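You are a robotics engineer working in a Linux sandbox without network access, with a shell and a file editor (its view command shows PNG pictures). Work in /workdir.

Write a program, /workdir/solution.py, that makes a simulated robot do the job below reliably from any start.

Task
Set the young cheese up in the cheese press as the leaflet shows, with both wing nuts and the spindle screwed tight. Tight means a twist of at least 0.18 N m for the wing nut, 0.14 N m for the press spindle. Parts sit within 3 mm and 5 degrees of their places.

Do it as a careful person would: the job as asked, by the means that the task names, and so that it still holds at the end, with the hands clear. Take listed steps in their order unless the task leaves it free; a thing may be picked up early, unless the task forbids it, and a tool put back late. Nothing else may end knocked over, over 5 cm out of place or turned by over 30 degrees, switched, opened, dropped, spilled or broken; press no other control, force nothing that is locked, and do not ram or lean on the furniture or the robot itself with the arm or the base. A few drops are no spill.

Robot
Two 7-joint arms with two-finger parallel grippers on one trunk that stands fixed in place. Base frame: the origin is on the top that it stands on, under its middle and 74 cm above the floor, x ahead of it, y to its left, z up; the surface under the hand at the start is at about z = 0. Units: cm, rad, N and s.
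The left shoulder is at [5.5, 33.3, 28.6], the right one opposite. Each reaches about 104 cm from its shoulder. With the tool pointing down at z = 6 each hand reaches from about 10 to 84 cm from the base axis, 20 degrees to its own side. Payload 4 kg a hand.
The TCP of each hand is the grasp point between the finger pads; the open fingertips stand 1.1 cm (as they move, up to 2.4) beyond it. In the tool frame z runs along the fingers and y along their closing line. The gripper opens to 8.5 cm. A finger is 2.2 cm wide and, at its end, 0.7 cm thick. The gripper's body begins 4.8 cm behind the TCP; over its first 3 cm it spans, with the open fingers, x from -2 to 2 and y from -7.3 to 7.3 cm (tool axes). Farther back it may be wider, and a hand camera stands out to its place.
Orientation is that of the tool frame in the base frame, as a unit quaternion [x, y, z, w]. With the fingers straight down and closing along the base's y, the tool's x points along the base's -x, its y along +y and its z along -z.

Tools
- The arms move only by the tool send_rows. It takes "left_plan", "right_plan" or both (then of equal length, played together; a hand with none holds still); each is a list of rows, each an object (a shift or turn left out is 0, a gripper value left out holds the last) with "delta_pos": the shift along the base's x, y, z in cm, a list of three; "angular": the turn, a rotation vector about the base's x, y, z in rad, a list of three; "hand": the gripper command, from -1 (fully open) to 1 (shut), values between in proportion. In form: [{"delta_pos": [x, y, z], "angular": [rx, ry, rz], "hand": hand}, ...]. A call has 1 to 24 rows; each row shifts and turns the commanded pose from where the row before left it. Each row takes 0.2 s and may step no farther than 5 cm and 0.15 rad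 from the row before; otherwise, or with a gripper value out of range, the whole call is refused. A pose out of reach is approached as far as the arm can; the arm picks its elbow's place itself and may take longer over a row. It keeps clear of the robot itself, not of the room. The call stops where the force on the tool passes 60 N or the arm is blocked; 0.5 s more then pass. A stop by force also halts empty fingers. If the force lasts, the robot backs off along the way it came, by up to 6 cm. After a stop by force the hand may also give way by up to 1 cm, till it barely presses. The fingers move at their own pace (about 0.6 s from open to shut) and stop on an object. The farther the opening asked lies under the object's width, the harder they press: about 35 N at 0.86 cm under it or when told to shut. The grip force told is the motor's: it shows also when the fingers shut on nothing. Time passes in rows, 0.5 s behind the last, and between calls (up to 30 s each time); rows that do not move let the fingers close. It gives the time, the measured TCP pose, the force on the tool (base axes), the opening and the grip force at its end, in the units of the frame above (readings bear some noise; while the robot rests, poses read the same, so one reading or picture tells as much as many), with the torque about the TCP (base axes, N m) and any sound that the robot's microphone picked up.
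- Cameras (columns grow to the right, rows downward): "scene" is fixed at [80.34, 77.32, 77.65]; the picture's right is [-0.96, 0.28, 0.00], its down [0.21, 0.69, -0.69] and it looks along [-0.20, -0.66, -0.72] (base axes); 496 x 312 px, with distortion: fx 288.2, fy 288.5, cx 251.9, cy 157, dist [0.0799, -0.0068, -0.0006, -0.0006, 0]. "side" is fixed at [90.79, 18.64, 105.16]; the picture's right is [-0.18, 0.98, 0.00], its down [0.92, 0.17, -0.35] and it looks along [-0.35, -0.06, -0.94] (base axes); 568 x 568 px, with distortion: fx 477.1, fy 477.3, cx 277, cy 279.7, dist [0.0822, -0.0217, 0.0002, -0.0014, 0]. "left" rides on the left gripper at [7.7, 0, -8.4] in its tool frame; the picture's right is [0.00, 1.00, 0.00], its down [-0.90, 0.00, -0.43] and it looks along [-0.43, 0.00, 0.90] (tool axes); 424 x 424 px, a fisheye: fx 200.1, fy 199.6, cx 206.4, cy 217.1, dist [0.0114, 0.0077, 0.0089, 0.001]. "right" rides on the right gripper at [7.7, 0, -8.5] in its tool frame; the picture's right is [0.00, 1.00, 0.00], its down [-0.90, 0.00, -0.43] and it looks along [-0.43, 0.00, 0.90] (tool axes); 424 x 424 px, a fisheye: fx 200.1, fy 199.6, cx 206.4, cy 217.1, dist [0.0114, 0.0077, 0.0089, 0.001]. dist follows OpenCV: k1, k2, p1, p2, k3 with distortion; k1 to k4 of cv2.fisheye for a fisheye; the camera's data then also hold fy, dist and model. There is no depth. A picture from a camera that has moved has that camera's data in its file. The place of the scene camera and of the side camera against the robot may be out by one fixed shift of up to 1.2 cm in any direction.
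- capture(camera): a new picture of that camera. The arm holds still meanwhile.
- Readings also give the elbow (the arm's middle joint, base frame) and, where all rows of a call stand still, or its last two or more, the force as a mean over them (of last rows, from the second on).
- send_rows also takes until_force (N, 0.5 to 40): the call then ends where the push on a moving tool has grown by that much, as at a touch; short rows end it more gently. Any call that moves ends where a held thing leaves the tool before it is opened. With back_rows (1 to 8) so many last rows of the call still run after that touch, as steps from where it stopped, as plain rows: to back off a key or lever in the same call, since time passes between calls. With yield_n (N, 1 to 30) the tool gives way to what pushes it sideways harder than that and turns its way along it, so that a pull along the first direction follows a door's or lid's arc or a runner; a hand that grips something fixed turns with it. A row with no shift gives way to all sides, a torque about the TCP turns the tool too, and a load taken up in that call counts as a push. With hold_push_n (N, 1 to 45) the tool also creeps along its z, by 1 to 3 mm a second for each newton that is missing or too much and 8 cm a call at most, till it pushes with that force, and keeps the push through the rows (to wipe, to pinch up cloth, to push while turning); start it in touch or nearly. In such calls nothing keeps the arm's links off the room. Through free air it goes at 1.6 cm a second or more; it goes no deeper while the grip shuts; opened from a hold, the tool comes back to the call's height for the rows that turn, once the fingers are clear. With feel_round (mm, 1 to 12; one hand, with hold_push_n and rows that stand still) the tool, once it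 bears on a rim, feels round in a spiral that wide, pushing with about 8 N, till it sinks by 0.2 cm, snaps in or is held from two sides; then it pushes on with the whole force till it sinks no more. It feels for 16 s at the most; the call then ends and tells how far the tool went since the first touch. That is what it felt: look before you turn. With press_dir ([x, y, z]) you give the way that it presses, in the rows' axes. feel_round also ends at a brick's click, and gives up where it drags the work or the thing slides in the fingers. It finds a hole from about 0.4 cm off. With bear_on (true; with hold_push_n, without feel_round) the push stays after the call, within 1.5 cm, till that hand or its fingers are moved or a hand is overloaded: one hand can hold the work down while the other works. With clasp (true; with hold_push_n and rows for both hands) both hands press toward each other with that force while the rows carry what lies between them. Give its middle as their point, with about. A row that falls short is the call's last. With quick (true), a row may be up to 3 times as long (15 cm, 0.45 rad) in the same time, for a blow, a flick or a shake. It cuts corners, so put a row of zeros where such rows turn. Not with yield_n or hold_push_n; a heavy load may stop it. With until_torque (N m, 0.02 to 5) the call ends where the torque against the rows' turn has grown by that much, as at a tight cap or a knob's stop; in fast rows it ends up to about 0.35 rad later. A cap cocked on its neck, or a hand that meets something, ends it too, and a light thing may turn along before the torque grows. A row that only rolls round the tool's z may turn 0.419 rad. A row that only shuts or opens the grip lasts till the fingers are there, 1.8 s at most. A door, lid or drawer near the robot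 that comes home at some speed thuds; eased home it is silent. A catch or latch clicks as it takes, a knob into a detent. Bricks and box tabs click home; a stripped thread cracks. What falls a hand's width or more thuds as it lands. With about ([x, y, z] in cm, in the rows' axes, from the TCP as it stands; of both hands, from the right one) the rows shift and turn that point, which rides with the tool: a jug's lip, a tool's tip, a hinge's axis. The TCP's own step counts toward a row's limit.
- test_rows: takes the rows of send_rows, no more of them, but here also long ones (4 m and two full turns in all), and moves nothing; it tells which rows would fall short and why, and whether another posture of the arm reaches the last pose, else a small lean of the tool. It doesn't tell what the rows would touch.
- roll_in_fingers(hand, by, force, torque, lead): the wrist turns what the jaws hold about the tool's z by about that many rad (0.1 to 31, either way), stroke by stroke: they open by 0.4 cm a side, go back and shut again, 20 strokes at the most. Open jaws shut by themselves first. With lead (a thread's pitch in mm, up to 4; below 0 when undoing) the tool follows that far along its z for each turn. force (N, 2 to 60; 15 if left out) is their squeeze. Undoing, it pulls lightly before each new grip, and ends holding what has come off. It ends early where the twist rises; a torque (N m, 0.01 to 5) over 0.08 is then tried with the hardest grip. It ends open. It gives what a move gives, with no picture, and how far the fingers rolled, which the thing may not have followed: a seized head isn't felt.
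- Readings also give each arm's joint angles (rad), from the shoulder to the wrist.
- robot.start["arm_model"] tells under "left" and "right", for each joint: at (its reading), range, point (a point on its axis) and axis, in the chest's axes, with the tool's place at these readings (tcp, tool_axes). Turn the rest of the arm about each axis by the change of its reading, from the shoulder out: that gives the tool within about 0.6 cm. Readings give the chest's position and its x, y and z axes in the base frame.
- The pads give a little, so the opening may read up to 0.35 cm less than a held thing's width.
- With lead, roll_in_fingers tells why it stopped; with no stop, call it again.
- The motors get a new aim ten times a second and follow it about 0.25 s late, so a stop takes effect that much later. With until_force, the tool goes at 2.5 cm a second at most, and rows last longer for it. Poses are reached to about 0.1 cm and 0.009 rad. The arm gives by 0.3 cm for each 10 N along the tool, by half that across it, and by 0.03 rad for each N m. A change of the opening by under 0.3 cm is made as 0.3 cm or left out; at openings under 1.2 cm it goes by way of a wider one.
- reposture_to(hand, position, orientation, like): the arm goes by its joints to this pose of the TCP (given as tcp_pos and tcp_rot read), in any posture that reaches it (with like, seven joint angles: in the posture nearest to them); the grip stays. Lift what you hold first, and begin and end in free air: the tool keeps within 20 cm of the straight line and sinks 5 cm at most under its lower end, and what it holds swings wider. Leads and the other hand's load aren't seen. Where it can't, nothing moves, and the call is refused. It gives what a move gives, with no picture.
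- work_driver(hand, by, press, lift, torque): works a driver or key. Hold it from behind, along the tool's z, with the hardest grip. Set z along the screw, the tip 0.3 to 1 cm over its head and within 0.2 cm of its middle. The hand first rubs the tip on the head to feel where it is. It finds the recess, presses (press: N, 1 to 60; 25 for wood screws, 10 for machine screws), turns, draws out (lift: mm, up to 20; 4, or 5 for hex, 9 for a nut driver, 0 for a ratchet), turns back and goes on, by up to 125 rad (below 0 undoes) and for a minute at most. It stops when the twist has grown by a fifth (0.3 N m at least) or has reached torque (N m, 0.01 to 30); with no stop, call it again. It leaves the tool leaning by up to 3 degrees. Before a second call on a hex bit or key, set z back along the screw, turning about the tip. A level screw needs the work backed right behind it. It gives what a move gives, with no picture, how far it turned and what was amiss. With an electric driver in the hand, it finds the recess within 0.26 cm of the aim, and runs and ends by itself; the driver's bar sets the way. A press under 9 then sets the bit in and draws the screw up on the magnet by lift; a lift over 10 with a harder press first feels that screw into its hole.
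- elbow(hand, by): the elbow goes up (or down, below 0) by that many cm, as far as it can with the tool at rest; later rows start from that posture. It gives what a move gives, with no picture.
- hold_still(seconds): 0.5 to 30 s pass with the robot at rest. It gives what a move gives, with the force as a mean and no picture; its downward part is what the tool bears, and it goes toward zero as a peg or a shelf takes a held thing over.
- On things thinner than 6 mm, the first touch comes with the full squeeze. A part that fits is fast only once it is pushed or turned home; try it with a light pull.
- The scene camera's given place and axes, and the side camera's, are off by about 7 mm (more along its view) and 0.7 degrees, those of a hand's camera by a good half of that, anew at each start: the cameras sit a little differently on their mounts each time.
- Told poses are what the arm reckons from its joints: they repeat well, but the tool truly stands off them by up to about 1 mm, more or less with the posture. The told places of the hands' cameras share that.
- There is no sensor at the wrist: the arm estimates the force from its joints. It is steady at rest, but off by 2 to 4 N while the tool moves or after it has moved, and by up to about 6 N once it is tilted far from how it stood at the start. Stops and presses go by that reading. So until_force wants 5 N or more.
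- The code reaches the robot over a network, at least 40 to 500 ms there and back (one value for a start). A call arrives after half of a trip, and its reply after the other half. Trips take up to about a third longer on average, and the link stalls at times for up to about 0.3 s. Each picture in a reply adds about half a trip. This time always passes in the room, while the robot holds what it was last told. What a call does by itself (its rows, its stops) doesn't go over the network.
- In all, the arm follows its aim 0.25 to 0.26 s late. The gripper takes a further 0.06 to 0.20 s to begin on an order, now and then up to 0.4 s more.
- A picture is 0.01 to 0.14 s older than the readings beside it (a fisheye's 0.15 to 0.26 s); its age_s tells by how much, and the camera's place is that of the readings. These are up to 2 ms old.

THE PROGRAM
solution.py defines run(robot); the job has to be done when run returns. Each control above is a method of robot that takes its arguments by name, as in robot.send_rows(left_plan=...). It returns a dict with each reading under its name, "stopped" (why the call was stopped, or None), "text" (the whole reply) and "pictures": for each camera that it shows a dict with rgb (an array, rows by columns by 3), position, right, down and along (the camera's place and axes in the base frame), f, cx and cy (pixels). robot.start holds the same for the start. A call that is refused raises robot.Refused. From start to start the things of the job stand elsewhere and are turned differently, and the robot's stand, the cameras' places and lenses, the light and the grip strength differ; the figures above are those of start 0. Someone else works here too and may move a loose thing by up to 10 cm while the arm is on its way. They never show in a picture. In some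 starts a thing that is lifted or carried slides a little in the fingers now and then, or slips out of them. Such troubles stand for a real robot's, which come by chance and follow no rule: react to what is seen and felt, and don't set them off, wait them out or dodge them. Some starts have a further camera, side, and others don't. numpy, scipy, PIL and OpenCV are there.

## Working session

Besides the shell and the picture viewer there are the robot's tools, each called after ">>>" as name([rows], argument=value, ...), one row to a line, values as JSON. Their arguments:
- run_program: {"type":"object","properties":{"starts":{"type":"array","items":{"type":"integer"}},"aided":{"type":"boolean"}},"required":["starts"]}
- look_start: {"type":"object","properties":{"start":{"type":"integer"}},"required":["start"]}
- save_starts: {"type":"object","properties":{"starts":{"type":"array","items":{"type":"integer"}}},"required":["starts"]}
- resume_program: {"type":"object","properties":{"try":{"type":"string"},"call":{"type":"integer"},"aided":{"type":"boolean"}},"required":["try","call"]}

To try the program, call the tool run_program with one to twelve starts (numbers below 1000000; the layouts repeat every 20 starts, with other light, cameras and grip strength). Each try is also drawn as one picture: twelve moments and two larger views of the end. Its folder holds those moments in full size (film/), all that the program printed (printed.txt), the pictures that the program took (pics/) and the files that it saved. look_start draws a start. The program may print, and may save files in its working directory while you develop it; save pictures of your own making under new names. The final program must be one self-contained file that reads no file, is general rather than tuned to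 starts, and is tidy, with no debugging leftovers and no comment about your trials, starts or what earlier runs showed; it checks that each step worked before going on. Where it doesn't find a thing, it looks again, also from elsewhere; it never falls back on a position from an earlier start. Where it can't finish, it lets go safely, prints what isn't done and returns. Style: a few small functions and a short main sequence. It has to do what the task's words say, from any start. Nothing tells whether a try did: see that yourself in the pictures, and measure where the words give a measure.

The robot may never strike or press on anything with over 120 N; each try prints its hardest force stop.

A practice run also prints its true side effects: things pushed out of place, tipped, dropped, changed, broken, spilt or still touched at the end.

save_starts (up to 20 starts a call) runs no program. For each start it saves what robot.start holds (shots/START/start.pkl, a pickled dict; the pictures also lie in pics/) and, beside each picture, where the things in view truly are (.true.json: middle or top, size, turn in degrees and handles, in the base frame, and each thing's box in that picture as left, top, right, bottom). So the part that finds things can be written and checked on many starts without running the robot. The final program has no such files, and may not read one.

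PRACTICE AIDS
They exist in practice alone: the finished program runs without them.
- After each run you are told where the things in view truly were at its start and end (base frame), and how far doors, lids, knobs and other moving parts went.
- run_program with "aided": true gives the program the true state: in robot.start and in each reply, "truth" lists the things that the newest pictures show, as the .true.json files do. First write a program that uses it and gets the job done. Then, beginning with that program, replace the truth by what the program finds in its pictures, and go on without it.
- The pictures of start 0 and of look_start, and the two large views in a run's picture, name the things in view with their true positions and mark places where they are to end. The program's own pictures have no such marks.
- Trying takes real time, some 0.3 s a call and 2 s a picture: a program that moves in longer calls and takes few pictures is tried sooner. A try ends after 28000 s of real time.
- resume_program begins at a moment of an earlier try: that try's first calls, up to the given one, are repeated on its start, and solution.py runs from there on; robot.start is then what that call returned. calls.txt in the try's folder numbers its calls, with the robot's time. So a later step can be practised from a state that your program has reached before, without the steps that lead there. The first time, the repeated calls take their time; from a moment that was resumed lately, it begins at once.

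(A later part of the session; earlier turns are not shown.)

```bash
cd /workdir; cat src/6_handling.py
```

```text
# ---------------------------------------------------------------- handling the parts

# A grip is a tool pose and the width of the part between the fingers.

def axial_grips(part, pitches=(0,)):
    """The grips that hold a part along its axis, or pitched off it about the fingers' ends."""
    tips, width = part.grip
    rolls = np.arange(0, 2 * np.pi - 0.01, part.period or np.pi / 12)
    for roll, pitch in product(rolls, pitches):
        ends = part.at @ downward((tips + 0.6) * Z, roll) @ pose(spin=pitch * Y)
        yield ends @ pose((0.6 - reach_of_tips(width)) * Z), width


def on_one_wing(part):
    """Whether the part is a nut that lies on its side, with one wing too low to be pinched."""
    return part in NUTS and tilt(part.at) > 58 and abs(part.at[2, 0]) > 0.22


def side_grips(part):
    """The grips that hold a fallen part from above, and leave its top free for the other hand."""
    (heights, width), axis = part.pinch, part.at[:3, 2]
    if part in NUTS:
        closings = [] if on_one_wing(part) else [part.at[:3, 0]]
    elif tilt(part.at) < 160:
        closings = [unit(np.cross(Z, axis))]
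    else:
        closings = [part.at[:3, :2] @ [np.cos(a), np.sin(a)] for a in np.arange(0, np.pi, np.pi / 8)]
    for height, y in product(heights, closings + [-y for y in closings]):
        place, z = apply(part.at, height * Z), unit(-Z + y * y[2] + axis * max(axis[2], 0))
        depth = min(1, place[2] - part.underside - 0.15)
        yield aimed(place + z * (depth - reach_of_tips(width)), z, np.cross(y, z)), width


def pinch_on(points):
    """Where the fingers meet the points (in a frame at the middle of their ends), or None if the pinch would
    squeeze them out: either their bulk or their widest place has to lie well between the pads."""
    x, y, z = points.T
    inner, outer = (y[(abs(x) < 1.1 + margin) & (z < 0.6 + margin)] for margin in (-0.35, 0.1))
    near = np.hypot(x, z) < 2.4
    if len(inner) < 6 or not near.any() or np.ptp(outer) > 6.5:
        return None
    if np.ptp(inner) > np.ptp(outer) - 0.2 or (abs(x[near].mean()) < 0.7 and z[near].mean() < 0.35):
        return outer.min(), outer.max()


def rough_grips(part, shares):
    """Grips that hold a part anyhow, off its middle by these shares of its radius."""
    cloud = apply(part.at, part.shape.cloud)
    yaws = heading(part.at[:, 0]) + np.arange(0, 2 * np.pi, np.pi / 8)
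    for yaw, pitch, share in product(yaws, np.arange(-.9, .91, .15), shares):
        height = max(part.underside + 0.85 + 0.5 * abs(pitch), cloud[:, 2].max() - 3.5)
        ends = downward([*part.middle[:2], height], yaw) @ pose(share * part.shape.radius * X, pitch * Y)
        if sides := pinch_on(apply(inv(ends), cloud)):
            yield ends @ pose([0, np.mean(sides), 0.6 - reach_of_tips(np.ptp(sides))]), np.ptp(sides)


def roomiest(hand, part, grips, axis=Z, yaw=0, play=PLAY, utmost=71):
    """Of these grips, one that has room and is in reach; the nearer to the axis and the yaw the better."""
    points, ranked = obstacles(part), []
    for tool, width in grips:
        turn = hand.split(tool)[6]
        if abs(turn) < 2.5 and all(hand.reaches(tool @ pose(-back * Z), utmost) for back in (0, 5)):
            room, askew = clearance(tool, width + play, points), norm(swing(-axis, tool[:3, 2]))
            if room > 0.15 and (hand.part or clearance(tool, width, points) > 0):
                merit = min(room, 1.5) - 0.15 * abs(turn - yaw) - abs(tool[2, 1]) - 5 * askew - 0.5 * width
                ranked.append((merit, (tool, width)))
    if not ranked:
        raise Setback(f'there is no room for the gripper at the {part.name}')
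    dev('roomiest', part.name, len(ranked), *[(round(clearance(t, w + play, points), 2), round(w, 1), hand.split(t)) for _, (t, w) in [max(ranked, key=lambda r: r[0])]][0])  #dev
    return max(ranked, key=lambda r: r[0])[1]


def make_sure(part, view, share):
    """Checks that a part shows where it is thought to be, with this share of the agreement that would be sure."""
    fit = agreement(part.shape, part.at, [view], blockers(part, part.middle))[0]
    dev('  last view', round(fit, 2))  #dev
    if fit < share * part.sure:
        raise Setback(f'the {part.name} has moved')


def approach(hand, part, views, grip):
    """Brings the open fingers round a part, making sure on the way that it is still there."""
    tool, width = grip
    tool_on_part = inv(part.at) @ tool
    hand.fingers(width + PLAY)
    hand.travel(hand.above(tool @ pose(-5 * Z)))
    for back, share in (5, 0.55), (0, 0.3):
        if hand.move(part.at @ tool_on_part @ pose(-back * Z), 1, until_force=9):
            tips = box((-.6, .6), (-hand.width / 2 - .4, hand.width / 2 + .4), [reach_of_tips(hand.width)])
            SNAGS.append(apply(hand.tool, tips))
            raise Setback(f'the hand met something on its way to the {part.name}')
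        views = views + [hand.look()]
        part.at = recheck(part, views, (.2, .2, .2, .05, .05, .05))[0]
        make_sure(part, views[-1], share)


def take(hand, part, views, grip, way, doubt):
    """Grips a part and draws it out along the way, unless something holds it back."""
    approach(hand, part, views, grip)
    hand.close_on(part, grip[1], doubt)
    if hand.move(pose(way) @ hand.tool, 1, until_force=15):
        hand.part = None
        raise Setback(f'something holds the {part.name} back')


def check_hold(hand, views):
    """Sees how the part sits in the fingers now."""
    part, axes = hand.part, hand.tool[:3, :3]
    at = refine(part.shape, part.at, views, (.01, .05, .1, .02, .02, .05), axes)
    fit = agreement(part.shape, at, views)[0]
    pitches = [nudged(part.shape, part.at, np.r_[0, 0, 0, 0, pitch, 0], axes) for pitch in np.arange(-.6, .61, .1)]
    sideways = 0.1 if part in NUTS and len(views) == 1 else 0.8  # one view hardly tells how far off a small part is
    shifts = box(np.arange(-sideways, sideways + .01, .1), [0], np.arange(-.8, 2, .1)) @ axes.T
    slid, slid_fit = search(part.shape, [pitches], views, shifts, 0.1, (sideways / 4, .05, .2, .02, .1, .05), axes)
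    for name, a, f in ('  held', at, fit), ('  slid', slid, slid_fit):  #dev
        dev(name, (apply(a, part.shape.middle) - part.middle) @ axes, spin_of(a @ inv(part.at)) @ axes * 57, round(f, 2))  #dev
    if slid_fit > fit + 0.12:
        at, fit = slid, slid_fit
    if fit < 0.7 * part.sure:
        raise Setback(f'the {part.name} does not sit right in the fingers')
    part.at, hand.hold = at, inv(hand.tool) @ at


def hand_over(giver, taker):
    """Passes a part that is held from the side to the other hand, which takes it along its axis."""
    part, axis = giver.part, giver.hold[:3, 2]
    lean = np.arctan2(abs(axis[0]), -axis[2]) / 2
    z, x = np.array([[0, -np.sin(lean), -np.cos(lean)], [0, -np.cos(lean), np.sin(lean)]]) * [1, giver.outward, 1]
    giver.travel(giver.above(aimed([52, 25 * giver.outward, 17 + 7 * lean], z, np.copysign(1, axis[0]) * x)))
    views, holder = [giver.look()], (Solid([box(*b.T) for b in gripper_boxes(giver.width)]), giver.tool)
    tool_on_part = inv(part.at) @ max((tool for tool, _ in axial_grips(part)), key=lambda tool: tool[0, 0])
    taker.fingers(8.5)
    taker.travel(part.at @ tool_on_part @ pose(-10 * Z))
    for back in 7, 5, 0:
        if taker.move(part.at @ tool_on_part @ pose(-back * Z), 1, until_force=12):
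            raise Setback(f'the hands met at the {part.name}')
        views.append(taker.look())
        views[-1].blockers.append(holder)
        if back == 7:
            check_hold(giver, views)
            taker.fingers(part.grip[1] + PLAY)
        part.at = recheck(part, views, (.3, .3, .3, .1, .1, .1))[0]
        giver.hold = inv(giver.tool) @ part.at
    make_sure(part, views[-1], 0.55)
    taker.close_on(part, part.grip[1])
    giver.let_go()
    giver.move(giver.berth)
    part.at = taker.tool @ taker.hold


def pick_out(hands, part, views):
    """Takes a part out of a cramped place, with the least awkward grip that either hand has room for."""
    for shares, (hand, other) in product(([0], [-.15, .15, -.3, .3], [-.5, .5, -.75, .75, -.95, .95]), (hands, hands[::-1])):
        try:
            grip = roomiest(hand, part, rough_grips(part, shares), utmost=72)
        except Setback:
            continue
        other.travel(other.berth)
        return take(hand, part, views, grip, -6 * grip[0][:3, 2], doubt=1.2)


def fetch(hands, hand, part, views):
    """Picks a part up; returns the hand that then holds it along its axis."""
    other = hands[hand is hands[0]]
    if part in (MOULD, CHEESE, DISC) and tilt(part.at) > 90:
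        part.at = turned(part.at, part.middle, np.pi * part.at[:3, 0])
    note_holder(part, views)
    fallen = tilt(part.at) > 58
    grips = side_grips(part) if fallen else axial_grips(part, (0, -.17, .17, -.35, .35))
    try:
        grip = roomiest(hand, part, grips, part.at[:3, 2])
    except Setback:
        pick_out((hand, other), part, views)
        raise Setback(f'the {part.name} cannot be gripped properly as it lies') from None
    take(hand, part, views, grip, 3 * Z, doubt=0.55)
    if fallen:
        hand_over(hand, other)
        return other
    return hand


def take_aim(hand, part):
    """Sees where the press, the guide and the held part are."""
    view = hand.look()
    check_hold(hand, [view])
    follow_press([view], part.entry)
    if part.guide is not PRESS:
        part.guide.at = recheck(part.guide, [view], (.1, .1, 0, 0, 0, .005))[0]


def depth_for(hand, part):
    """The height in the press at which the held part is to be let go."""
    tips = min(apply(inv(hand.hold), box(*finger.T))[:, 2].min() for finger in gripper_boxes(hand.width)[:2])
    return max(part.seat[1] + TURNS * part.lead, part.tips_above - tips)


def lower(hand, part, goal):
    """Lowers the held part from over its place, feeling for the way in if it meets a rim; tells whether it is in."""
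    depth = depth_for(hand, part)
    hand.settle(goal(part.entry + 0.25))
    touched = hand.move(goal(depth - 0.3 * bool(part.lead)), 0.25, until_force=6)
    dev('lowered', part.name, touched, part.at[2, 3] - depth)  #dev
    if part.at[2, 3] > depth + 0.22 and part is not CHEESE:
        before = hand.tool[:3, 3].copy()  #dev
        hand.send([{}] * 2, hold_push_n=8, feel_round=4)
        dev('felt', hand.tool[:3, 3] - before, part.at[2, 3] - depth)  #dev
    return part.at[2, 3] < depth + 0.22


def start_thread(hand, part):
    """Gives the held part half a turn on its thread; tells whether it then holds against a light pull."""
    hand.send([row(spin=-np.pi / 16 * Z)] * 16, hold_push_n=4, until_torque=0.4, about=[*(part.at - hand.tool)[:2, 3], 0])
    before = hand.tool[2, 3]
    hand.send([row(0.15 * Z)] * 5 + [{}], until_force=10)
    dev('pulled', part.name, hand.tool[2, 3] - before)  #dev
    return hand.tool[2, 3] < before + 0.4


def insert(hand, part):
    """Sets the held part into its place in the press, or starts it on its thread, and lets go."""
    seat = seat_of(part, depth_for(hand, part))
    yaws = np.arange(0, 2 * np.pi, np.pi if part is CROSSBAR else np.pi / 12)
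    grips = [(seat @ pose(spin=yaw * Z) @ inv(hand.hold), hand.width) for yaw in yaws]
    yawed = inv(seat) @ roomiest(hand, part, grips, yaw=1.5 if part.lead else 0, play=1)[0] @ hand.hold

    def goal(height):
        return seat_of(part, height) @ yawed @ inv(hand.hold)

    hand.travel(hand.above(goal(part.entry + 3)))
    for _ in range(3):
        take_aim(hand, part)
        hand.travel(hand.above(goal(part.entry + 3)))
        hand.move(goal(part.entry + 2), 2)
        take_aim(hand, part)
        if lower(hand, part, goal) and (not part.lead or start_thread(hand, part)):
            hand.let_go()
            part.at[2, 3] = part.seat[1] + TURNS * part.lead
            return
        hand.move(pose((part.entry + 3 - part.at[2, 3]) * Z) @ hand.tool, 1)
    raise Setback(f'the {part.name} would not go in')


def wind_on(hand, slack):
    """Turns on in small steps; tells whether the twist grows to well over what counts as tight."""
    for step in range(25):
        dev('    twist', round(hand.twist - slack, 2), end='')  #dev
        if hand.twist - slack > 0.55:
            return True
        if step > 4 and hand.twist - slack < 0.1:
            break
        hand.send([row(spin=-0.03 * Z)], until_torque=1)
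    return False


def tighten(hand, part, views):
    """Screws a part that is on its thread down, stroke by stroke, till it is tight."""
    (stroke, opening), width = part.stroke, 2 * part.shape.corners[:, 0].max()
    part.at, part.tight = turned(part.at, part.middle, swing(part.at[:3, 2], Z)), False
    grips = [(pose(0.4 * Z) @ tool, width) for tool, _ in axial_grips(part)]
    approach(hand, part, views, roomiest(hand, part, grips, yaw=stroke / 2))
    place, over = hand.tool[:3, 3].copy(), hand.tool[2, 3] - part.at[2, 3]
    for n in range(round(3 * np.pi * TURNS / stroke)):
        slack, turn = hand.twist, hand.split(hand.tool)[6] + stroke / 2
        sink = np.clip(place[2] - over - part.seat[1], 0, part.lead * max(turn, 0) / (2 * np.pi))
        rows = [row(place - hand.tool[:3, 3]), *finger_rows(opening)] + [row(-sink / 20 * Z, -max(turn, 0) / 20 * Z)] * 20
        stopped = hand.send(rows, until_torque=0.3)
        place[2] -= sink
        dev('  stroke', n, hand.tool[:3, 3] - place, slack, hand.twist, hand.width, stopped)  #dev
        part.tight = stopped and wind_on(hand, slack)
        if part.tight:
            break
        back = (stroke / 2 - hand.split(hand.tool)[6] + 0.3) // part.period * part.period
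        hand.send(finger_rows(width + PLAY) + [row(spin=back / 12 * Z)] * 12)
    part.at[2, 3] = place[2] - over
    hand.let_go()
```

```bash
cd /workdir; cat src/7_job.py; cat build.py; cat dev/drop.py dev/dropn.py
```

```text
# ---------------------------------------------------------------- the job

def in_place(part, play):
    """Whether a part is in its place in the press, or no more than play above it."""
    off = apply(inv(seat_of(part)), part.middle) - part.shape.middle
    dev('in place?', part.name, off, round(tilt(part.at), 1))  #dev
    return norm(off[:2]) < 0.7 and -0.45 < off[2] < 0.35 + play and tilt(part.at) < 10 + 10 * play


def free_spot(hand):
    """A spot of the table on the hand's side that is well clear of everything."""
    cells = GRID[minimum_filter(TABLE, 50)]
    taken = np.vstack([obstacles(hand.part)] + ([] if HOLDER.at is None else [HOLDER.middle]))
    room = KDTree(taken[:, :2]).query(cells[:, :2])[0]
    return cells[np.argmax(np.minimum(room, 11) - 0.15 * norm(cells - [52, 30 * hand.outward, 0], axis=1))]


def tipped_onto_wings(hand):
    """The tool pose, turned so that a nut that is held on its side will come to rest on both its wings."""
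    at = hand.part.at
    tipped = aimed(at[:3, 3], unit(at[:3, 2] * [1, 1, 0]) - 0.8 * Z, at[:3, 0] * [1, 1, 0]) @ inv(hand.hold)
    return tipped if on_one_wing(hand.part) and tilt(tipped) > 125 else hand.tool


def recover(hand):
    """Sets down what the hand holds, on a free spot of the table, and draws the hand back."""
    with suppress(Setback):
        if hand.part:
            hand.travel(hand.above(pose((free_spot(hand) - hand.part.middle) * [1, 1, 0]) @ tipped_onto_wings(hand)))
    with suppress(Setback):
        if hand.part:
            hand.move(pose(-hand.part.underside * Z) @ hand.tool, 0.5, until_force=5)
            hand.move(pose(0.8 * abs(hand.tool[2, 1]) * Z) @ hand.tool)  # room for the lower finger to open
    with suppress(Setback):
        hand.let_go()


def install(hands, part):
    """Looks at a part and does what it still needs, till it is seen to be in its place."""
    SNAGS.clear()
    setbacks = 0
    for attempt in range(14):
        try:
            if setbacks == 4:
                SNAGS.clear()
                setbacks = 0
                follow_press(survey(hands, attempt))
            hand, views = find(hands, part)
            if in_place(part, 0) and (part.tight or not part.lead):
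                part.fitted = True
                return
            if part.lead and in_place(part, TURNS * part.lead):
                tighten(hand, part, views)
            else:
                insert(fetch(hands, hand, part, views), part)
        except Setback as setback:
            print(f'Trying the {part.name} again: {setback}')
            setbacks += 1
            for hand in sorted(hands, key=lambda hand: hand.part is not None):
                recover(hand)
    raise Failure(f'the {part.name} could not be fitted')


def run(robot):
    hands = [Hand(robot, 'left'), Hand(robot, 'right')]
    try:
        for hand in hands:
            hand.untwist()
        get_bearings(hands)
        for part in PARTS:
            install(hands, part)
        print('The cheese is set up in the press.')
    except Failure as failure:
        print(f'Gave up: {failure}. Not done:', ', '.join(part.name for part in PARTS if not part.fitted))
    for hand in hands:
        with suppress(Setback):
            hand.travel(hand.berth)
import glob, sys, pickle, base64, zlib
s = ''.join(open(f).read() for f in sorted(glob.glob('src/*.py')))
if 'final' in sys.argv: s = ''.join(l for l in s.splitlines(True) if not l.rstrip().endswith('#dev'))
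else: s += open('dev/footer.py').read()
if 'resume' in sys.argv:   # build.py resume RUN SHOT : state as it was at the look after SHOT; resume at the printed call
    i = sys.argv.index('resume'); L = pickle.load(open(glob.glob('runs/%s*' % sys.argv[i+1])[0] + '/log.pkl', 'rb')); n = int(sys.argv[i+2])
    st = dict(things=L['looks'][n]['things'], table=L['table'], hands={l['side']: (l['mount'], l['tint']) for l in L['looks']})
    print('resume at call', L['looks'][n-1]['call'], [f for _, f in st['things']])
    s += '''
import zlib, base64
_st = pickle.loads(zlib.decompress(base64.b64decode(%r)))
def _bearings(hands):
    TABLE[:] = _st['table']
    for h in hands: h.mount, h.tint = _st['hands'][h.side]
    for t, (at, f) in zip(THINGS, _st['things']): t.at, t.fitted = at, f
get_bearings = _bearings; Hand.untwist = lambda h: None
_install = install
def install(hands, part):
    if not part.fitted: _install(hands, part)
''' % base64.b64encode(zlib.compress(pickle.dumps(st)))
for a in sys.argv[1:]:
    if a.endswith('.py'): s += open(a).read()
open('solution.py', 'w').write(s); compile(s, 'solution.py', 'exec'); print(len(s.splitlines()), 'lines')

# ---- practice only: let parts fall near the press, to exercise the recovery
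_insert, _drops, _chance = insert, {}, []
def insert(hand, part):
    if not _chance:
        _chance.append(np.random.default_rng(int(abs(hand.mount[0, 3]) * 1e6)))
        for p, mean in zip(PARTS, DROPS): _drops[p] = int(mean + _chance[0].uniform())
    rng = _chance[0]
    if _drops[part] > 0:
        _drops[part] -= 1
        a = heading(hand.tool[:3, 3] - PRESS.at[:3, 3]) + rng.normal() * 0.35
        shift = (PRESS.at[:3, 3] + rng.uniform(5, 15) * np.array([np.cos(a), np.sin(a), 0]) - part.middle) * [1, 1, 0]
        hand.travel(hand.above(pose(shift) @ hand.tool))
        hand.part = None
        with suppress(Setback): hand.fingers(hand.width + 2)
        let_fall(part)
        raise Setback('DROP')
    _insert(hand, part)
DROPS=(.25,.25,.35,.5,.25,2,1,.8)
```

```bash
cd /workdir; cat src/3_vision.py; cat dev/footer.py dev/replay.py dev/core.py dev/l2.py
```

```text
# ---------------------------------------------------------------- vision

class View:
    """A picture from a hand camera, with the (solid, pose) pairs that block parts of it."""

    def __init__(self, hand, picture, blockers=()):
        self.hand, self.blockers, self.rgb = hand, list(blockers), picture['rgb']
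        self.told = aimed(picture['position'], np.array(picture['along']), np.array(picture['right']))
        self.focal, self.centre = np.array([picture['f'], picture['fy']]), np.array([picture['cx'], picture['cy']])
        self.lens = [*picture['dist'][::-1], 1]
        self.image = cv2.GaussianBlur(np.log(self.rgb.astype(np.float32) + 60), (0, 0), 0.6)
        gx, gy = (cv2.Scharr(self.image, -1, *order, scale=1 / 32) for order in ((1, 0), (0, 1)))
        squares = ((gx + 1j * gy) ** 2).sum(2)
        self.edges = (squares / (abs(squares) + 0.02 ** 2)).astype(np.complex64)

    @property
    def camera(self):
        return self.told @ self.hand.mount

    def project(self, points):
        p = apply(inv(self.camera), points)
        angle = np.arctan2(norm(p[..., :2], axis=-1), p[..., 2])
        return unit(p[..., :2]) * (angle * np.polyval(self.lens, angle ** 2))[..., None] * self.focal + self.centre

    def shows(self, points, blockers=()):
        shown = norm((self.project(points) - self.centre) / self.focal, axis=1) < 0.98
        for solid, at in [*self.blockers, *blockers]:
            local = apply(inv(at), np.vstack([points[shown], self.camera[:3, 3]]))
            shown[shown] = ~solid.hides(local[:-1], local[-1])
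        return shown

    def outline(self, shape, at, blockers=()):
        """For the visible edge points of a shape: their places, their pixels, the normals of the
        outline in the picture, the pixels gained per cm along each base axis, and their lengths."""
        eye = self.camera[:3, 3]
        i = shape.outline(apply(inv(at), eye))
        i = i[self.shows(apply(at, shape.points[i]), blockers)]
        points = apply(at, shape.points[i])
        across = np.cross(unit(points - eye), shape.tangents[i] @ at[:3, :3].T)
        pixels = self.project(points)
        rate = (self.project(points + 0.01 * unit(across)) - pixels) / 0.01
        gains = unit(across) * norm(rate, axis=1, keepdims=True)
        return points, pixels, unit(rate), gains, shape.lengths[i] * norm(across, axis=1)

    def seek(self, pixels, normals, reach):
        """How far along each normal the likeliest edge lies, and how clear it is (0 to 1)."""
        steps = np.arange(-2 * reach - 1, 2 * reach + 1.1, 0.5)
        profiles = sample(self.image, pixels[:, None] + steps[:, None] * normals[:, None], cv2.INTER_CUBIC)
        slope = norm(profiles[:, 2:] - profiles[:, :-2], axis=2)
        before, here, after, steps = slope[:, :-2], slope[:, 1:-1], slope[:, 2:], steps[2:-2]
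        merit = ((here > before) & (here >= after)) * np.minimum(here, 0.3) * np.exp(-0.5 * (steps / reach) ** 2)
        best = np.arange(len(pixels)), merit.argmax(1)
        a, b, c = before[best], here[best], after[best]
        offsets = steps[best[1]] + np.clip(0.25 * (a - c) / (a - 2 * b + c - 1e-9), -0.5, 0.5)
        return offsets, np.minimum(b / 0.12, 1) * (merit[best] > 0)


def sample(image, pixels, mode=cv2.INTER_LINEAR):
    return cv2.remap(image, pixels.astype(np.float32), None, mode)


def doubled(normals):
    """Directions as complex numbers that agree with View.edges where an edge lies across them."""
    return (normals[:, 0] - 1j * normals[:, 1]) ** 2


def misfits(view, shape, at, reach, axes=np.eye(3), blockers=()):
    """A row for each visible edge point: the pixels it moves as the shape shifts along and turns about
    the axes, the same as the camera does, how far off the edge in the picture lies, and how clear it is."""
    points, pixels, normals, gains, _ = view.outline(shape, at, blockers)
    if not len(points):
        return np.zeros((1, 14))
    eye, camera = view.camera[:3, 3], view.camera[:3, :3]
    return np.column_stack([gains @ axes, np.cross(points - apply(at, shape.middle), gains) @ axes,
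                            -gains @ camera, np.cross(gains, points - eye) @ camera,
                            *view.seek(pixels, normals, reach)])


def best_step(rows, slack, moved, reach):
    """The step that removes the misfits, heedless of outliers, and held back by what slack is left."""
    n, slack = len(slack), np.array(slack) + 1e-6
    rates, offsets, clear, step = rows[:, :n], rows[:, 12], rows[:, 13], np.zeros(n)
    for _ in range(5):
        weighted = rates.T * clear / (1 + (2 * (offsets - rates @ step) / reach) ** 2)
        step = np.linalg.solve(weighted @ rates + np.diag(slack ** -2), weighted @ offsets - moved / slack ** 2)
    return step


def nudged(shape, at, step, axes=np.eye(3)):
    return pose(axes @ step[:3]) @ turned(at, apply(at, shape.middle), axes @ step[3:6])


def refine(shape, at, views, slack, axes=np.eye(3), blockers=(), reaches=(4, 3, 2, 1.5, 1, 1)):
    """The pose near at that lays the outline on the views' edges; slack tells how far it may
    shift along the axes and turn about them."""
    moved = np.zeros(6)
    for reach in reaches:
        step = best_step(np.vstack([misfits(v, shape, at, reach, axes, blockers) for v in views]), slack, moved, reach)
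        at, moved = nudged(shape, at, step, axes), moved + step
    return at


def agreement(shape, at, views, blockers=(), least=0.25):
    """How well the outline agrees with the views' edges (1 at best), and the weight of that evidence.
    It counts against a pose if less than the least share of the outline shows."""
    total, length = 0, 1e-6
    for view in views:
        _, pixels, normals, _, lengths = view.outline(shape, at, blockers)
        columns, rows = pixels.round().astype(int).clip(0, len(view.edges) - 1).T
        total += lengths @ (view.edges[rows, columns] * doubled(normals)).real
        length += max(lengths.sum(), least * shape.lengths[shape.outline(apply(inv(at), view.camera[:3, 3]))].sum())
    return total / length, total - 0.35 * length


def shift_scorer(view, spot, shifts, cell):
    """A function that scores a shape's outline in the view for each of the shifts from a pose near spot."""
    zoom = min(1, norm(spot - view.camera[:3, 3]) / view.focal[0] / cell)
    jumps = ((view.project(spot + shifts) - view.project(spot)) * zoom).round().astype(int).clip(-40, 40)
    margin = abs(jumps).max()
    small = cv2.resize(view.edges.view(np.float32).reshape(*view.edges.shape, 2), None, None, zoom, zoom, cv2.INTER_AREA)
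    small = cv2.GaussianBlur(small, (0, 0), 0.7)
    windows = sliding_window_view(np.pad(small.view(np.complex64)[..., 0], margin), (2 * margin + 1,) * 2)

    def scores(shape, at, blockers):
        _, pixels, normals, _, lengths = view.outline(shape, at, blockers)
        columns, rows = ((pixels + 0.5) * zoom).astype(int).clip(0, len(small) - 1).T
        sums = np.tensordot((lengths * doubled(normals)).astype(np.complex64), windows[rows, columns], 1).real
        return sums[jumps[:, 1] + margin, jumps[:, 0] + margin], lengths.sum()
    return scores


def search(shape, families, views, shifts, cell, slack, axes=np.eye(3), blockers=(), least=0.25):
    """Tries each pose of each family at all shifts, refines the family's best ones, and
    returns the pose with most evidence and its agreement."""
    spot = apply(families[0][0], shape.middle)
    scorers, found = [shift_scorer(view, spot, shifts, cell) for view in views], []
    for family in families:
        tries = []
        for at in family:
            sums, length = map(sum, zip(*(scores(shape, at, blockers) for scores in scorers)))
            tries.append((sums.max() / np.sqrt(length + 1), pose(shifts[sums.argmax()]) @ at))
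        for _, at in sorted(tries, key=lambda t: -t[0])[:2]:
            at = refine(shape, at, views, slack, axes, blockers, (3, 2, 1.5, 1))
            found.append((*agreement(shape, at, views, blockers, least), at))
    fit, _, at = max(found, key=lambda f: f[1])
    return at, fit


def lying_poses(thing, rest, spot, cell):
    """The poses in which a thing may lie on spot in one of its ways, at all headings."""
    lying = pose(spin=np.radians(rest[0]) * X) @ pose(spin=np.radians(rest[1]) * Z)
    period = 2 * np.pi if any(rest) else thing.period
    count = max(1, round(period * thing.shape.radius / cell / 3))
    for yaw in np.arange(count) * period / count:
        at = pose(spin=yaw * Z) @ lying
        lowest = apply(at, thing.shape.corners)[:, 2].min() * any(rest)
        yield pose(spot - [*apply(at, thing.shape.middle)[:2], lowest]) @ at


def locate(thing, spot, views, blockers=()):
    """The pose of a thing that rests near spot, or up to 2 cm above it, and its agreement."""
    loose, cell = isinstance(thing, Part), max(0.2, thing.shape.radius / 35)
    steps = np.arange(-20, 21) * cell
    shifts = box(steps, steps, np.arange(0, 2.1, 0.4) if loose else [0])
    families = [list(lying_poses(thing, rest, spot, cell)) for rest in thing.rests]
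    slack = (1, 1, .5, .2, .2, .2) if loose else (2, 2, 0, 0, 0, .2)
    return search(thing.shape, families, views, shifts, cell, slack, blockers=blockers, least=0.5)


def table_map(view, height, blockers=()):
    """The view's colours (as in Thing.colour) and edge strength on the grid; NaN where it doesn't show."""
    points = GRID + height * Z
    pixels = view.project(points)
    red, green, blue = np.log(sample(view.rgb, pixels) + 10.0).transpose(2, 0, 1)
    values = np.dstack([red - green, green - blue, green, sample(abs(view.edges), pixels)])
    values[~view.shows(points.reshape(-1, 3), blockers).reshape(red.shape)] = np.nan
    return values - [*view.hand.tint, 0]


def table_tint(views):
    """The table's colour in these views: it is the greenest of the large surfaces."""
    middle = (abs(GRID[..., :2] - [50, 0]) < [18, 55]).all(2)
    colours = np.vstack([table_map(view, 0)[middle, :3] for view in views])
    low, high = np.nanpercentile(colours[:, 0], (15, 35))
    return np.median(colours[(low <= colours[:, 0]) & (colours[:, 0] <= high)], axis=0)


def likeness(maps, colour, spread):
    return mean_seen(np.exp(-0.5 * (((maps[..., :3] - colour) / spread) ** 2).sum(-1)))


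def mean_seen(maps):
    return np.nansum(maps, 0) / (np.isfinite(maps).sum(0) + 0.3)


def table_top(maps):
    """The mask of the grid's cells that lie on the table."""
    bare = (gaussian_filter(likeness(maps, 0, (.04, .05, .4)), 4) > 0.35).astype(np.uint8)
    return cv2.fillConvexPoly(bare, cv2.convexHull(cv2.findNonZero(bare)), 1) > 0


def spots(thing, maps, allowed):
    """The places where a patch of the thing's colour stands out, the likeliest first."""
    size = thing.patch / GRID_STEP
    alike, busy = likeness(maps, thing.colour, thing.spread) * allowed, mean_seen(maps[..., 3])
    patches = (gaussian_filter(alike, size) - gaussian_filter(alike, 2.5 * size)) * gaussian_filter(busy, size)
    peaks = (patches == maximum_filter(patches, round(4 * size))) & allowed
    return GRID[peaks][np.argsort(-patches[peaks])]


GRID_STEP = 0.35
GRID = np.stack(np.meshgrid(np.arange(5, 85, GRID_STEP), np.arange(-70, 70, GRID_STEP), [0]), -1)[:, :, 0]
TABLE = np.zeros(GRID.shape[:2], bool)  # the cells that have been seen to lie on the table


# ================================================================ dev only
import pickle, time
np.set_printoptions(suppress=True, linewidth=170, precision=2)
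_rec = {'calls': [], 'shots': 0, 't': 0}
def dev(*a, **k): print(*[round(float(x), 2) if isinstance(x, (float, np.floating)) else x for x in a], **k)
class _Proxy:
    def __init__(s, robot): s._r = robot; s.Refused = robot.Refused; s.start = robot.start
    def __getattr__(s, name):
        def call(**k):
            try: r = getattr(s._r, name)(**k)
            except s.Refused as e: _rec['calls'].append((name, k, str(e))); print('REFUSED', name, e); raise
            q = dict(r); q['pictures'] = {c: {a: b for a, b in p.items() if a != 'rgb'} for c, p in r.get('pictures', {}).items()}
            _rec['calls'].append((name, k, q))
            if name == 'capture': _rec['shots'] += 1; print('[%d/%d]' % (len(_rec['calls']), _rec['shots']), end='')
            for l in r['text'].split('\n'):
                if 'sound' in l or 'hear' in l or 'felt' in l or 'feel' in l: print('TEXT', l[:200])
            if r.get('stopped') and 'asked' not in r['stopped']: print('STOP', len(_rec['calls']), r['stopped'][:110])
            return r
        return call
_look = Hand.look
_rec['looks'] = []
def _look2(hand):
    v = _look(hand)
    _rec['looks'].append(dict(call=len(_rec['calls']), side=hand.side, mount=hand.mount.copy(), tint=hand.tint.copy(), tool=hand.tool.copy(), width=hand.width,
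        hold=hand.hold, part=THINGS.index(hand.part) if hand.part else None, things=[(None if t.at is None else t.at.copy(), getattr(t, 'fitted', False)) for t in THINGS]))
    return v
Hand.look = _look2
_run = run
def run(robot):
    import sys, io, traceback
    out, log, t0 = sys.stdout, io.StringIO(), time.time()
    sys.stdout = log
    try: _run(_Proxy(robot))
    except Exception: traceback.print_exc(file=log); print('CRASH')
    finally:
        sys.stdout = out
        open('dev.txt', 'w').write(log.getvalue())
        pickle.dump({'start': {k: v for k, v in robot.start.items() if k != 'pictures'}, 'calls': _rec['calls'], 'looks': _rec['looks'], 'table': TABLE}, open('log.pkl', 'wb'))
        for l in log.getvalue().split('\n'):
            l = l.split(']')[-1] if l.startswith('[') and 'Trying' in l else l
            if any(w in l for w in ('Trying', 'Gave up', 'set up', 'CRASH', 'Error', 'Looking')): print(l[:130])
        print('calls', len(_rec['calls']), 'shots', _rec['shots'], 'real %.0f cpu %.0f mem %.0f' % (time.time() - t0, time.process_time(), __import__('resource').getrusage(0).ru_maxrss / 1e3))
"""Try(dir): .view(n) = View of shot n (1-based), .state(n) sets THINGS as they were at that shot, .truth(n)"""
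from core import *
import core
from PIL import Image
def _dev(*a, **k): print(*[round(float(x), 2) if isinstance(x, (float, np.floating)) else x for x in a], **k)
core.dev = dev = _dev
class Try:
    def __init__(s, d):
        d = glob.glob('runs/%s*' % d)[0]; s.L = pickle.load(open(d+'/log.pkl','rb')); s.looks = s.L['looks']; s.calls = s.L['calls']
        s.pics = sorted((f for f in glob.glob(d+'/pics/*.png') if not os.path.basename(f).startswith('000')), key=lambda f: int(os.path.basename(f).split('_')[0]))
        s.pics = s.pics[len(s.pics)-len(s.looks):]; s.hands = {}; TABLE[:] = s.L['table']
        for side in ('left', 'right'):
            h = s.hands[side] = Hand(types.SimpleNamespace(start=s.L['start']), side); l = ([l for l in s.looks if l['side'] == side] or s.looks)[-1]; h.mount, h.tint = l['mount'], l['tint']
    def view(s, n):
        l = s.looks[n-1]; p = dict(s.calls[l['call']-1][2]['pictures'][l['side']], rgb=np.array(Image.open(s.pics[n-1]).convert('RGB')))
        return View(s.hands[l['side']], p, [(grip_solid(l['width']), l['tool'])])
    def state(s, n):
        l = s.looks[n-1]; h = s.hands[l['side']]; h.tool, h.width, h.hold, h.part = l['tool'], l['width'], l['hold'], None if l['part'] is None else THINGS[l['part']]
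        for t, (at, f) in zip(THINGS, l['things']): t.at, t.fitted = None if at is None else at.copy(), f
        return h
    def truth(s, n): return s.calls[s.looks[n-1]['call']-1][2].get('truth', [])
import glob, os, pickle, types, time
_root = os.path.dirname(os.path.dirname(os.path.abspath(__file__)))
for _f in sorted(glob.glob(_root+'/src/*.py')): exec(compile(open(_f).read(), _f, 'exec'))
from mont import mont
np.set_printoptions(suppress=True, linewidth=170, precision=2)
class FakeHand:
    def __init__(s): s.mount = np.eye(4); s.tint = np.zeros(3)
def grip_solid(w): return Solid([box(*b.T) for b in gripper_boxes(w)[:-1]])
def dataset(pat='runs/012_start*'):
    out = {}
    for f in sorted(glob.glob(pat)):
        d = pickle.load(open(f+'/log.pkl','rb')); d['hands'] = {'left':FakeHand(),'right':FakeHand()}; S = grip_solid(8.5)
        for l in d['log']:
            T = np.eye(4); T[:3,:3] = l['R']; T[:3,3] = l['p']; l['tool'] = T
            l['view'] = View(d['hands'][l['side']], l['pic'], [(S, T)])
        for side in ('left','right'):
            L = [l for l in d['log'] if l['side']==side]; M = [inv(l['tool'])@l['view'].told for l in L]
            C = pose(np.mean([m[:3,3] for m in M],0), np.mean([spin_of(m) for m in M],0))
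            for l in L: l['tool'] = l['view'].told@inv(C)
        out[int(f.split('start')[-1])] = d
    return out
def draw(view, shape, at, blockers=(), size=300, half=None, dots=True):
    U = view.project(apply(at, shape.corners)); c = (U.min(0)+U.max(0))/2; half = half or min(212, (U.max(0)-U.min(0)).max()/2+6)
    k = size/(2*half); M = np.array([[k,0,-k*(c[0]-half)],[0,k,-k*(c[1]-half)]])
    im = cv2.warpAffine(np.ascontiguousarray(view.rgb[:,:,::-1]), M, (size,size), flags=cv2.INTER_CUBIC)
    if dots:
        for q in view.outline(shape, at, blockers)[1]@M[:,:2].T+M[:,2]: cv2.circle(im,(int(q[0]*8),int(q[1]*8)),6,(255,0,255),-1,cv2.LINE_AA,3)
    return im
def fit_dims(make, dims, items, fixed=(), reach=1.0):
    """one GN step on dimensions; items = [(view, pose, blockers)]"""
    from scipy.spatial import cKDTree
    S = make(**dims); keys = [k for k in dims if k not in fixed]; f = lambda s: np.c_[s.points, s.faces[0]+s.faces[1], np.abs(s.tangents)]
    Ds = []
    for k in keys:
        S2 = make(**{**dims, k: dims[k]+0.003}); D = S2.points[cKDTree(f(S2)).query(f(S))[1]]-S.points
        D -= S.tangents*(D*S.tangents).sum(1)[:,None]; D[norm(D,axis=1)>0.012] = 0; Ds.append(D/0.003)
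    tree = cKDTree(S.points); J=[]; d=[]; w=[]
    for view, at, bl in items:
        P,u,n,g,_ = view.outline(S, at, bl)
        if not len(P): continue
        i = tree.query(apply(inv(at),P))[1]; a,b = view.seek(u,n,reach); d.append(a); w.append(b)
        J.append(np.array([(D[i]*(g@at[:3,:3])).sum(1) for D in Ds]).T)
    J=np.vstack(J); d=np.concatenate(d); w0=np.concatenate(w); dz=np.zeros(len(keys))
    for _ in range(5):
        W=J.T*w0/(1+(2*(d-J@dz)/reach)**2); dz=np.linalg.solve(W@J+np.eye(len(keys))*400, W@d)
    return {**dims, **{k: dims[k]+v for k,v in zip(keys,dz)}}, np.median(np.abs(d))
NAMES={'press':'cheese press','leaflet':'cheese press leaflet','mould':'cheese mould','cheese':'young cheese','follower':'wooden follower','spindle':'press spindle'}
def truths(T,thing): return [t for t in T if t['name']==NAMES.get(thing.name,thing.name)]
def centre(thing,at): c=thing.shape.corners; return apply(at,(c.min(0)+c.max(0))/2)
def nearest_truth(T,thing,at): return min(truths(T,thing),key=lambda t:norm(t['centre']-centre(thing,at)))
import pickle,sys,numpy as np
np.set_printoptions(suppress=True,precision=2,linewidth=170)
L=pickle.load(open(sys.argv[1]+'/log.pkl','rb')); side=sys.argv[2]
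for i,(n,k,r) in enumerate(L['calls'],1):
    if isinstance(r,str) or n=='capture': continue
    if int(sys.argv[3])<=i<=int(sys.argv[4]):
        rows=k.get(side+'_plan',[])
        if n=='send_rows' and not rows: continue
        print(i,n[:4],len(rows),'t%.1f'%r['t'],np.array(r[side+'_tcp_pos']),'F',np.array(r[side+'_force']).round(0),'w',r[side+'_grip_width'],'ff',r[side+'_finger_force'],'tq',r[side+'_wrist_torque'][2],[round((1-x['hand'])*4.25,2) for x in rows if 'hand' in x],(r['stopped'] or '')[10:60])
```

```bash
cd /workdir; grep -n "" runs/027_start63/dev.txt | sed -n '28,75p' | cut -c1-220
```

```text
28:  guess holder [ 41.66 -41.72   0.  ] 0 0.09
29:  guess holder [ 41.58 -43.31  -0.  ] 0 0.12
30:  guess holder [ 66.59 -37.2   -0.  ] 0 0.17
31:  guess holder [ 41.32 -26.3   -0.  ] 0 0.11
32:[72/19][75/20][78/21]  guess draining disc [ 61.57 -29.6    1.66] 2 0.94
33:in place? draining disc [-26.78   9.72  -0.14] 2.4
34:roomiest draining disc 95 4.65 5.8 [ 61.65 -29.62   3.7    0.01   0.04  -0.    -0.05]
35:[84/22]  recheck draining disc [ 0.02  0.   -0.01] 2.8 0.92
36:  last view 0.9
37:[87/23]  recheck draining disc [ 0.   -0.01 -0.03] 2.1 0.91
38:  last view 0.89
39:closed draining disc 5.8
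40:roomiest draining disc 8 0.33 5.8 [49.76 -3.67  5.46 -0.    0.01  0.   -0.36]
41:STOP 91 stopped in row 7 (right hand): the held thing left the tool; the commanded pose is now the measured one
42:Trying the draining disc again: the draining disc slipped out of the fingers
43:[100/24][103/25][106/26]  guess draining disc [ 57.37 -19.58   0.03] 0 0.87
44:[110/27][113/28][116/29]  guess draining disc [ 57.37 -19.53   0.13] 3 0.84
45:in place? draining disc [-16.65   5.68  -1.67] 2.8
46:roomiest draining disc 58 2.55 5.8 [ 57.34 -19.62   2.17   0.05  -0.02   0.     0.04]
47:[123/30]  recheck draining disc [ 0.01 -0.03 -0.07] 1.2 0.86
48:  last view 0.92
49:[126/31]  recheck draining disc [-0.01  0.   -0.04] 1.2 0.87
50:  last view 0.92
51:closed draining disc 5.56
52:roomiest draining disc 10 0.29 5.4 [50.04 -4.14  5.58  0.02  0.   -0.   -0.33]
53:[132/32]  held [ 0.   -0.06  0.06] [-0.58  0.6   0.18] 0.18
54:  slid [-0.14 -0.08  1.69] [-1.85 34.25  3.08] 0.45
55:Trying the draining disc again: the draining disc does not sit right in the fingers
56:[147/33][150/34][153/35]  guess draining disc [ 56.29 -35.47   1.73] 14 0.18
57:  guess draining disc [ 57.38 -19.67  -0.02] 1 0.74
58:  guess draining disc [ 77.47 -34.59   2.17] 21 0.35
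59:  guess draining disc [ 35.2  -28.51   1.61] 9 0.37
60:  guess draining disc [ 65.68 -43.84   1.25] 17 0.61
61:[158/36][161/37][164/38]  guess draining disc [ 57.42 -19.66   0.08] 1 0.82
62:in place? draining disc [-16.77   5.73  -1.72] 0.7
63:roomiest draining disc 59 2.83 5.8 [ 57.42 -19.69   2.12   0.01   0.    -0.    -0.08]
64:[171/39]  recheck draining disc [ 0.02  0.   -0.05] 0.4 0.85
65:  last view 0.92
66:[174/40]  recheck draining disc [-0.   -0.01 -0.06] 1.2 0.86
67:  last view 0.92
68:closed draining disc 5.63
69:roomiest draining disc 10 0.29 5.5 [50.03 -3.8   5.59  0.03  0.   -0.   -0.34]
70:[180/41]  held [-0.    0.02 -0.07] [-0.51  0.74 -0.23] 0.13
71:  slid [-0.31 -0.01  1.85] [-0.74 34.39  1.23] 0.29
72:Trying the draining disc again: the draining disc does not sit right in the fingers
73:[196/42][199/43][202/44]  guess draining disc [ 56.19 -35.52   2.74] 16 0.17
74:  guess draining disc [ 57.39 -19.09  -0.11] 2 0.71
75:  guess draining disc [ 77.53 -34.68   2.02] 22 0.4
```

```bash
cd /workdir; grep -n -B6 -A3 "row 1" runs/027_start60/dev.txt | cut -c1-260; cat dev/q6.py
```

```text
49-[173/40]  recheck mould [0.   0.01 0.01] 89.7 0.87
50-  last view 0.82
51-[176/41]  recheck mould [ 0.   -0.   -0.01] 89.9 0.86
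52-  last view 0.82
53-closed mould 5.76
54-TEXT heard: thud
55:STOP 181 stopped in row 13 (right hand): the held thing left the tool; the commanded pose is now the measured one
56-Trying the mould again: the mould slipped out of the fingers
57-[191/42][194/43][197/44]  guess mould [ 48.11 -24.98   3.68] 91 0.32
58-  guess mould [ 36.04 -11.37   2.45] 15 0.13
--
208-  slid [-0.11 -0.03  0.11] [ 0.67 -3.97 -0.55] 0.59
209-  recheck press [-0.06  0.04  0.  ] 0.1 0.74
210-settle [-0.02 -0.    0.02] [-0.14  0.05  0.14]
211-lowered wing nut True 0.44
212-STOP 569 stopped in row 2 (left hand): it sank and bears again, or is held from two sides; the commanded pose is now th
213-felt [ 0.04 -0.08 -0.57] -0.13
214:REFUSED send_rows row 1 steps farther than a row can; nothing moved
215:Trying the wing nut again: row 1 steps farther than a row can; nothing moved
216-[587/119][590/120][593/121]  guess wing nut [62.76 23.15 -0.14] 1 0.69
217-in place? wing nut [ 19.14 -17.36 -13.94] 0.9
218-in place? wing nut [ 19.14 -17.36 -13.94] 0.9
--
250-  stroke 6 [ 0.03 -0.01 -0.  ] 0.13 0.08 2.12 False
251-  stroke 7 [0.02 0.02 0.03] 0.12 0.2 2.16 False
252-  stroke 8 [0.03 0.05 0.04] 0.11 0.1 2.08 False
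253-  stroke 9 [ 0.01 -0.07  0.09] 0.17 0.09 2.08 False
254-  stroke 10 [ 0.04  0.03 -0.03] 0.21 0.35 2.12 False
255-  stroke 11 [ 0.   -0.06 -0.02] 0.09 0.36 1.96 True
256:    twist 0.27STOP 660 stopped in row 1 (left hand): the held thing left the tool; the commanded pose is now the measured one
257-    twist 0.14    twist 0.16    twist 0.18    twist 0.18    twist 0.22    twist 0.27    twist 0.82[676/131][679/132][682/133]  recheck press [-0.01 -0.    0.  ] 0.1 0.79
258-  in press wing nut [ 0.01 -0.   -0.19] 1.1 0.65
259-in place? wing nut [-0.02  0.   -0.19] 1.1
"""pictures at which check_hold gave up: q6.py RUN:maxcount ..."""
import sys,re; sys.path.insert(0,'dev')
from replay import *
ims=[]
for a in sys.argv[1:]:
    r,m=a.split(':'); T=Try(r); L=open(glob.glob('runs/'+r)[0]+'/dev.txt',errors='ignore').read().split('\n'); c=0
    for i,l in enumerate(L):
        if 'does not sit' in l and c<int(m):
            c+=1; n=int(re.findall(r'/(\d+)\]',L[i-2])[-1]); h=T.state(n); part=h.part or [g for g in T.hands.values() if g.part][0].part
            t=nearest_truth(T.truth(n),part,part.at)
            print(r,n,part.name,t['tilt'],round(tilt(part.at)),(np.array(t['centre'])-centre(part,part.at))@h.tool[:3,:3],L[i-2].split()[-1],L[i-1][6:],h.width)
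            ims.append(np.vstack([draw(T.view(n),part.shape,part.at,size=240,half=min(110,part.shape.radius*26),dots=d) for d in (0,1)]))
cv2.imwrite('tmp/p1.png',np.hstack(ims))
```

```bash
cd /workdir; python3 dev/l2.py runs/027_start63 right 82 92; python3 dev/l2.py runs/027_start63 right 120 132;  python3 dev/l2.py runs/027_start63 right 170 180; grep -n "closed drain" runs/02[357]_start*/dev.txt | awk '{print $1,$NF}' | tr '\n' ' ' | cut -c1-3000
```

```text
82 send 6 t228.4 [ 61.86 -29.62   8.69] F [-0. -1.  0.] w 7.2 ff 0.1 tq 0.19 [] 
83 hold 0 t229.8 [ 61.86 -29.62   8.7 ] F [-0. -1.  0.] w 7.2 ff 0.1 tq 0.2 [] 
85 send 9 t233.7 [ 61.66 -29.59   3.7 ] F [-0.  0.  0.] w 7.2 ff 0.1 tq 0.03 [] 
86 hold 0 t235.1 [ 61.67 -29.6    3.73] F [-0.  0.  0.] w 7.2 ff 0.0 tq 0.05 [] 
88 send 2 t237.6 [ 61.67 -29.6    3.74] F [-0.  0.  0.] w 5.8 ff 16.2 tq 0.03 [5.45] 
89 send 6 t240.1 [ 61.72 -29.66   6.68] F [-1.  0. -0.] w 5.8 ff 16.2 tq -0.2 [] 
90 send 6 t242.2 [ 61.72 -29.69  18.79] F [-0. -0. -1.] w 5.8 ff 16.2 tq -0.1 [] 
91 send 15 t244.5 [ 55.8  -16.96  18.74] F [ 0. -0. -0.] w 5.47 ff 0.0 tq 0.01 []  row 7 (right hand): the held thing left the tool;
120 send 2 t305.8 [ 57.23 -19.83  15.46] F [ 0. -0. -0.] w 7.2 ff 0.0 tq 0.02 [] 
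121 send 14 t310.6 [ 57.17 -19.81   7.13] F [1. 1. 1.] w 7.2 ff 0.1 tq 0.11 [] 
122 hold 0 t311.9 [ 57.19 -19.8    7.16] F [1. 1. 1.] w 7.2 ff 0.1 tq 0.12 [] 
124 send 9 t315.8 [ 57.37 -19.65   2.34] F [-1. -0.  5.] w 7.24 ff 1.2 tq 0.21 [] 
125 hold 0 t317.2 [ 57.37 -19.66   2.33] F [-1. -1.  5.] w 7.24 ff 1.1 tq 0.21 [] 
127 send 2 t319.2 [ 57.64 -19.95   2.73] F [ 0. -3. 11.] w 5.56 ff 3.1 tq 0.04 [5.45] 
128 send 6 t321.6 [ 57.42 -19.63   5.15] F [1. 1. 1.] w 5.44 ff 0.0 tq -0.12 [] 
129 send 6 t323.8 [ 57.38 -19.58  19.17] F [ 1. -0.  1.] w 5.44 ff 0.1 tq -0.01 [] 
130 send 11 t326.9 [49.96 -4.17 19.23] F [ 0. -0.  0.] w 5.44 ff 0.1 tq 0.11 [] 
131 hold 0 t328.3 [49.97 -4.18 19.25] F [ 0. -0.  0.] w 5.44 ff 0.0 tq 0.09 [] 
170 hold 0 t419.4 [ 57.44 -19.7    7.23] F [ 1. -0. -0.] w 7.24 ff 0.2 tq 0.16 [] 
172 send 9 t423.3 [ 57.46 -19.76   2.26] F [-1. -2.  5.] w 7.33 ff 2.4 tq 0.01 [] 
173 hold 0 t424.7 [ 57.46 -19.76   2.25] F [-1. -2.  5.] w 7.33 ff 1.3 tq 0.01 [] 
175 send 2 t426.9 [ 57.69 -19.75   2.69] F [-0. -1. 12.] w 5.63 ff 2.1 tq -0.08 [5.45] 
176 send 6 t429.4 [ 57.42 -19.73   5.03] F [ 1.  0. -1.] w 5.53 ff 0.1 tq -0.17 [] 
177 send 6 t431.5 [ 57.44 -19.69  19.27] F [-1. -0.  0.] w 5.53 ff 0.0 tq -0.12 [] 
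178 send 10 t434.4 [50.05 -3.8  19.23] F [1. 0. 0.] w 5.53 ff 0.0 tq -0.07 [] 
179 hold 0 t435.8 [50.05 -3.84 19.26] F [1. 0. 0.] w 5.53 ff 0.1 tq -0.06 [] 
runs/023_start10/dev.txt:31:closed 5.81 runs/023_start10/dev.txt:42:closed 5.71 runs/023_start11/dev.txt:27:closed 5.78 runs/023_start15/dev.txt:29:closed 5.77 runs/023_start16/dev.txt:28:closed 5.71 runs/023_start17/dev.txt:29:closed 5.72 runs/023_start19/dev.txt:30:closed 5.8 runs/023_start2/dev.txt:30:closed 5.8 runs/023_start5/dev.txt:23:closed 5.76 runs/023_start7/dev.txt:28:closed 5.77 runs/023_start8/dev.txt:22:closed 5.79 runs/025_start12/dev.txt:37:closed 5.71 runs/025_start16/dev.txt:21:closed 5.71 runs/025_start18/dev.txt:24:closed 5.76 runs/025_start40/dev.txt:21:closed 5.77 runs/025_start41/dev.txt:22:closed 5.75 runs/025_start43/dev.txt:49:closed 5.8 runs/025_start44/dev.txt:38:closed 5.75 runs/025_start48/dev.txt:28:closed 5.76 runs/025_start57/dev.txt:27:closed 5.7 runs/025_start9/dev.txt:23:closed 5.76 runs/027_start60/dev.txt:21:closed 5.8 runs/027_start61/dev.txt:23:closed 5.8 runs/027_start62/dev.txt:29:closed 5.76 runs/027_start62/dev.txt:42:closed 5.73 runs/027_start63/dev.txt:39:closed 5.8 runs/027_start63/dev.txt:51:closed 5.56 runs/027_start63/dev.txt:68:closed 5.63 runs/027_start63/dev.txt:84:closed 5.63 runs/027_start63/dev.txt:100:closed 5.69 runs/027_start63/dev.txt:115:closed 5.56 runs/027_start63/dev.txt:130:closed 5.63 runs/027_start63/dev.txt:146:closed 5.63 runs/027_start63/dev.txt:163:closed 5.56 runs/027_start63/dev.txt:179:closed 5.6 runs/027_start63/dev.txt:195:closed 5.56 runs/027_start63/dev.txt:211:closed 5.6 runs/027_start63/dev.txt:230:closed 5.6 runs/027_start63/dev.txt:246:closed 5.6 runs/027_start65/dev.txt:23:closed 5.73 runs/027_start65/dev.txt:37:closed 5.73 runs/027_start66/dev.txt:28:closed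 5.8 runs/027_start70/dev.txt:39:closed 5.76 runs/027_start70/dev.txt:49:closed 5.8 runs/027_start71/dev.txt:24:closed 5.73 runs/027_start74/dev.txt:28:closed 5.71 runs/027_start74/dev.txt:42:closed 5.76 runs/027_start79/dev.txt:24:closed 5.78 runs/027_start79/dev.txt:74:closed 5.62 runs/027_start79/dev.txt:92:closed 5.62 runs/027_start79/dev.txt:110:closed 5.62 runs/027_start79/dev.txt:129:closed 5.62 runs/027_start79/dev.txt:146:closed 5.59 runs/027_start79/dev.txt:164:closed 5.62 runs/027_start79/dev.txt:182:closed 5.55 runs/027_start79/dev.txt:201:closed 5.62 runs/027_start79/dev.txt:219:closed 5.59 runs/027_start79/dev.txt:237:closed 5.66 runs/027_start79/dev.txt:256:closed 5.62 runs/027_start79/dev.txt:276:closed 5.62 runs/027_start79/dev.txt:294:closed 5.59 
```

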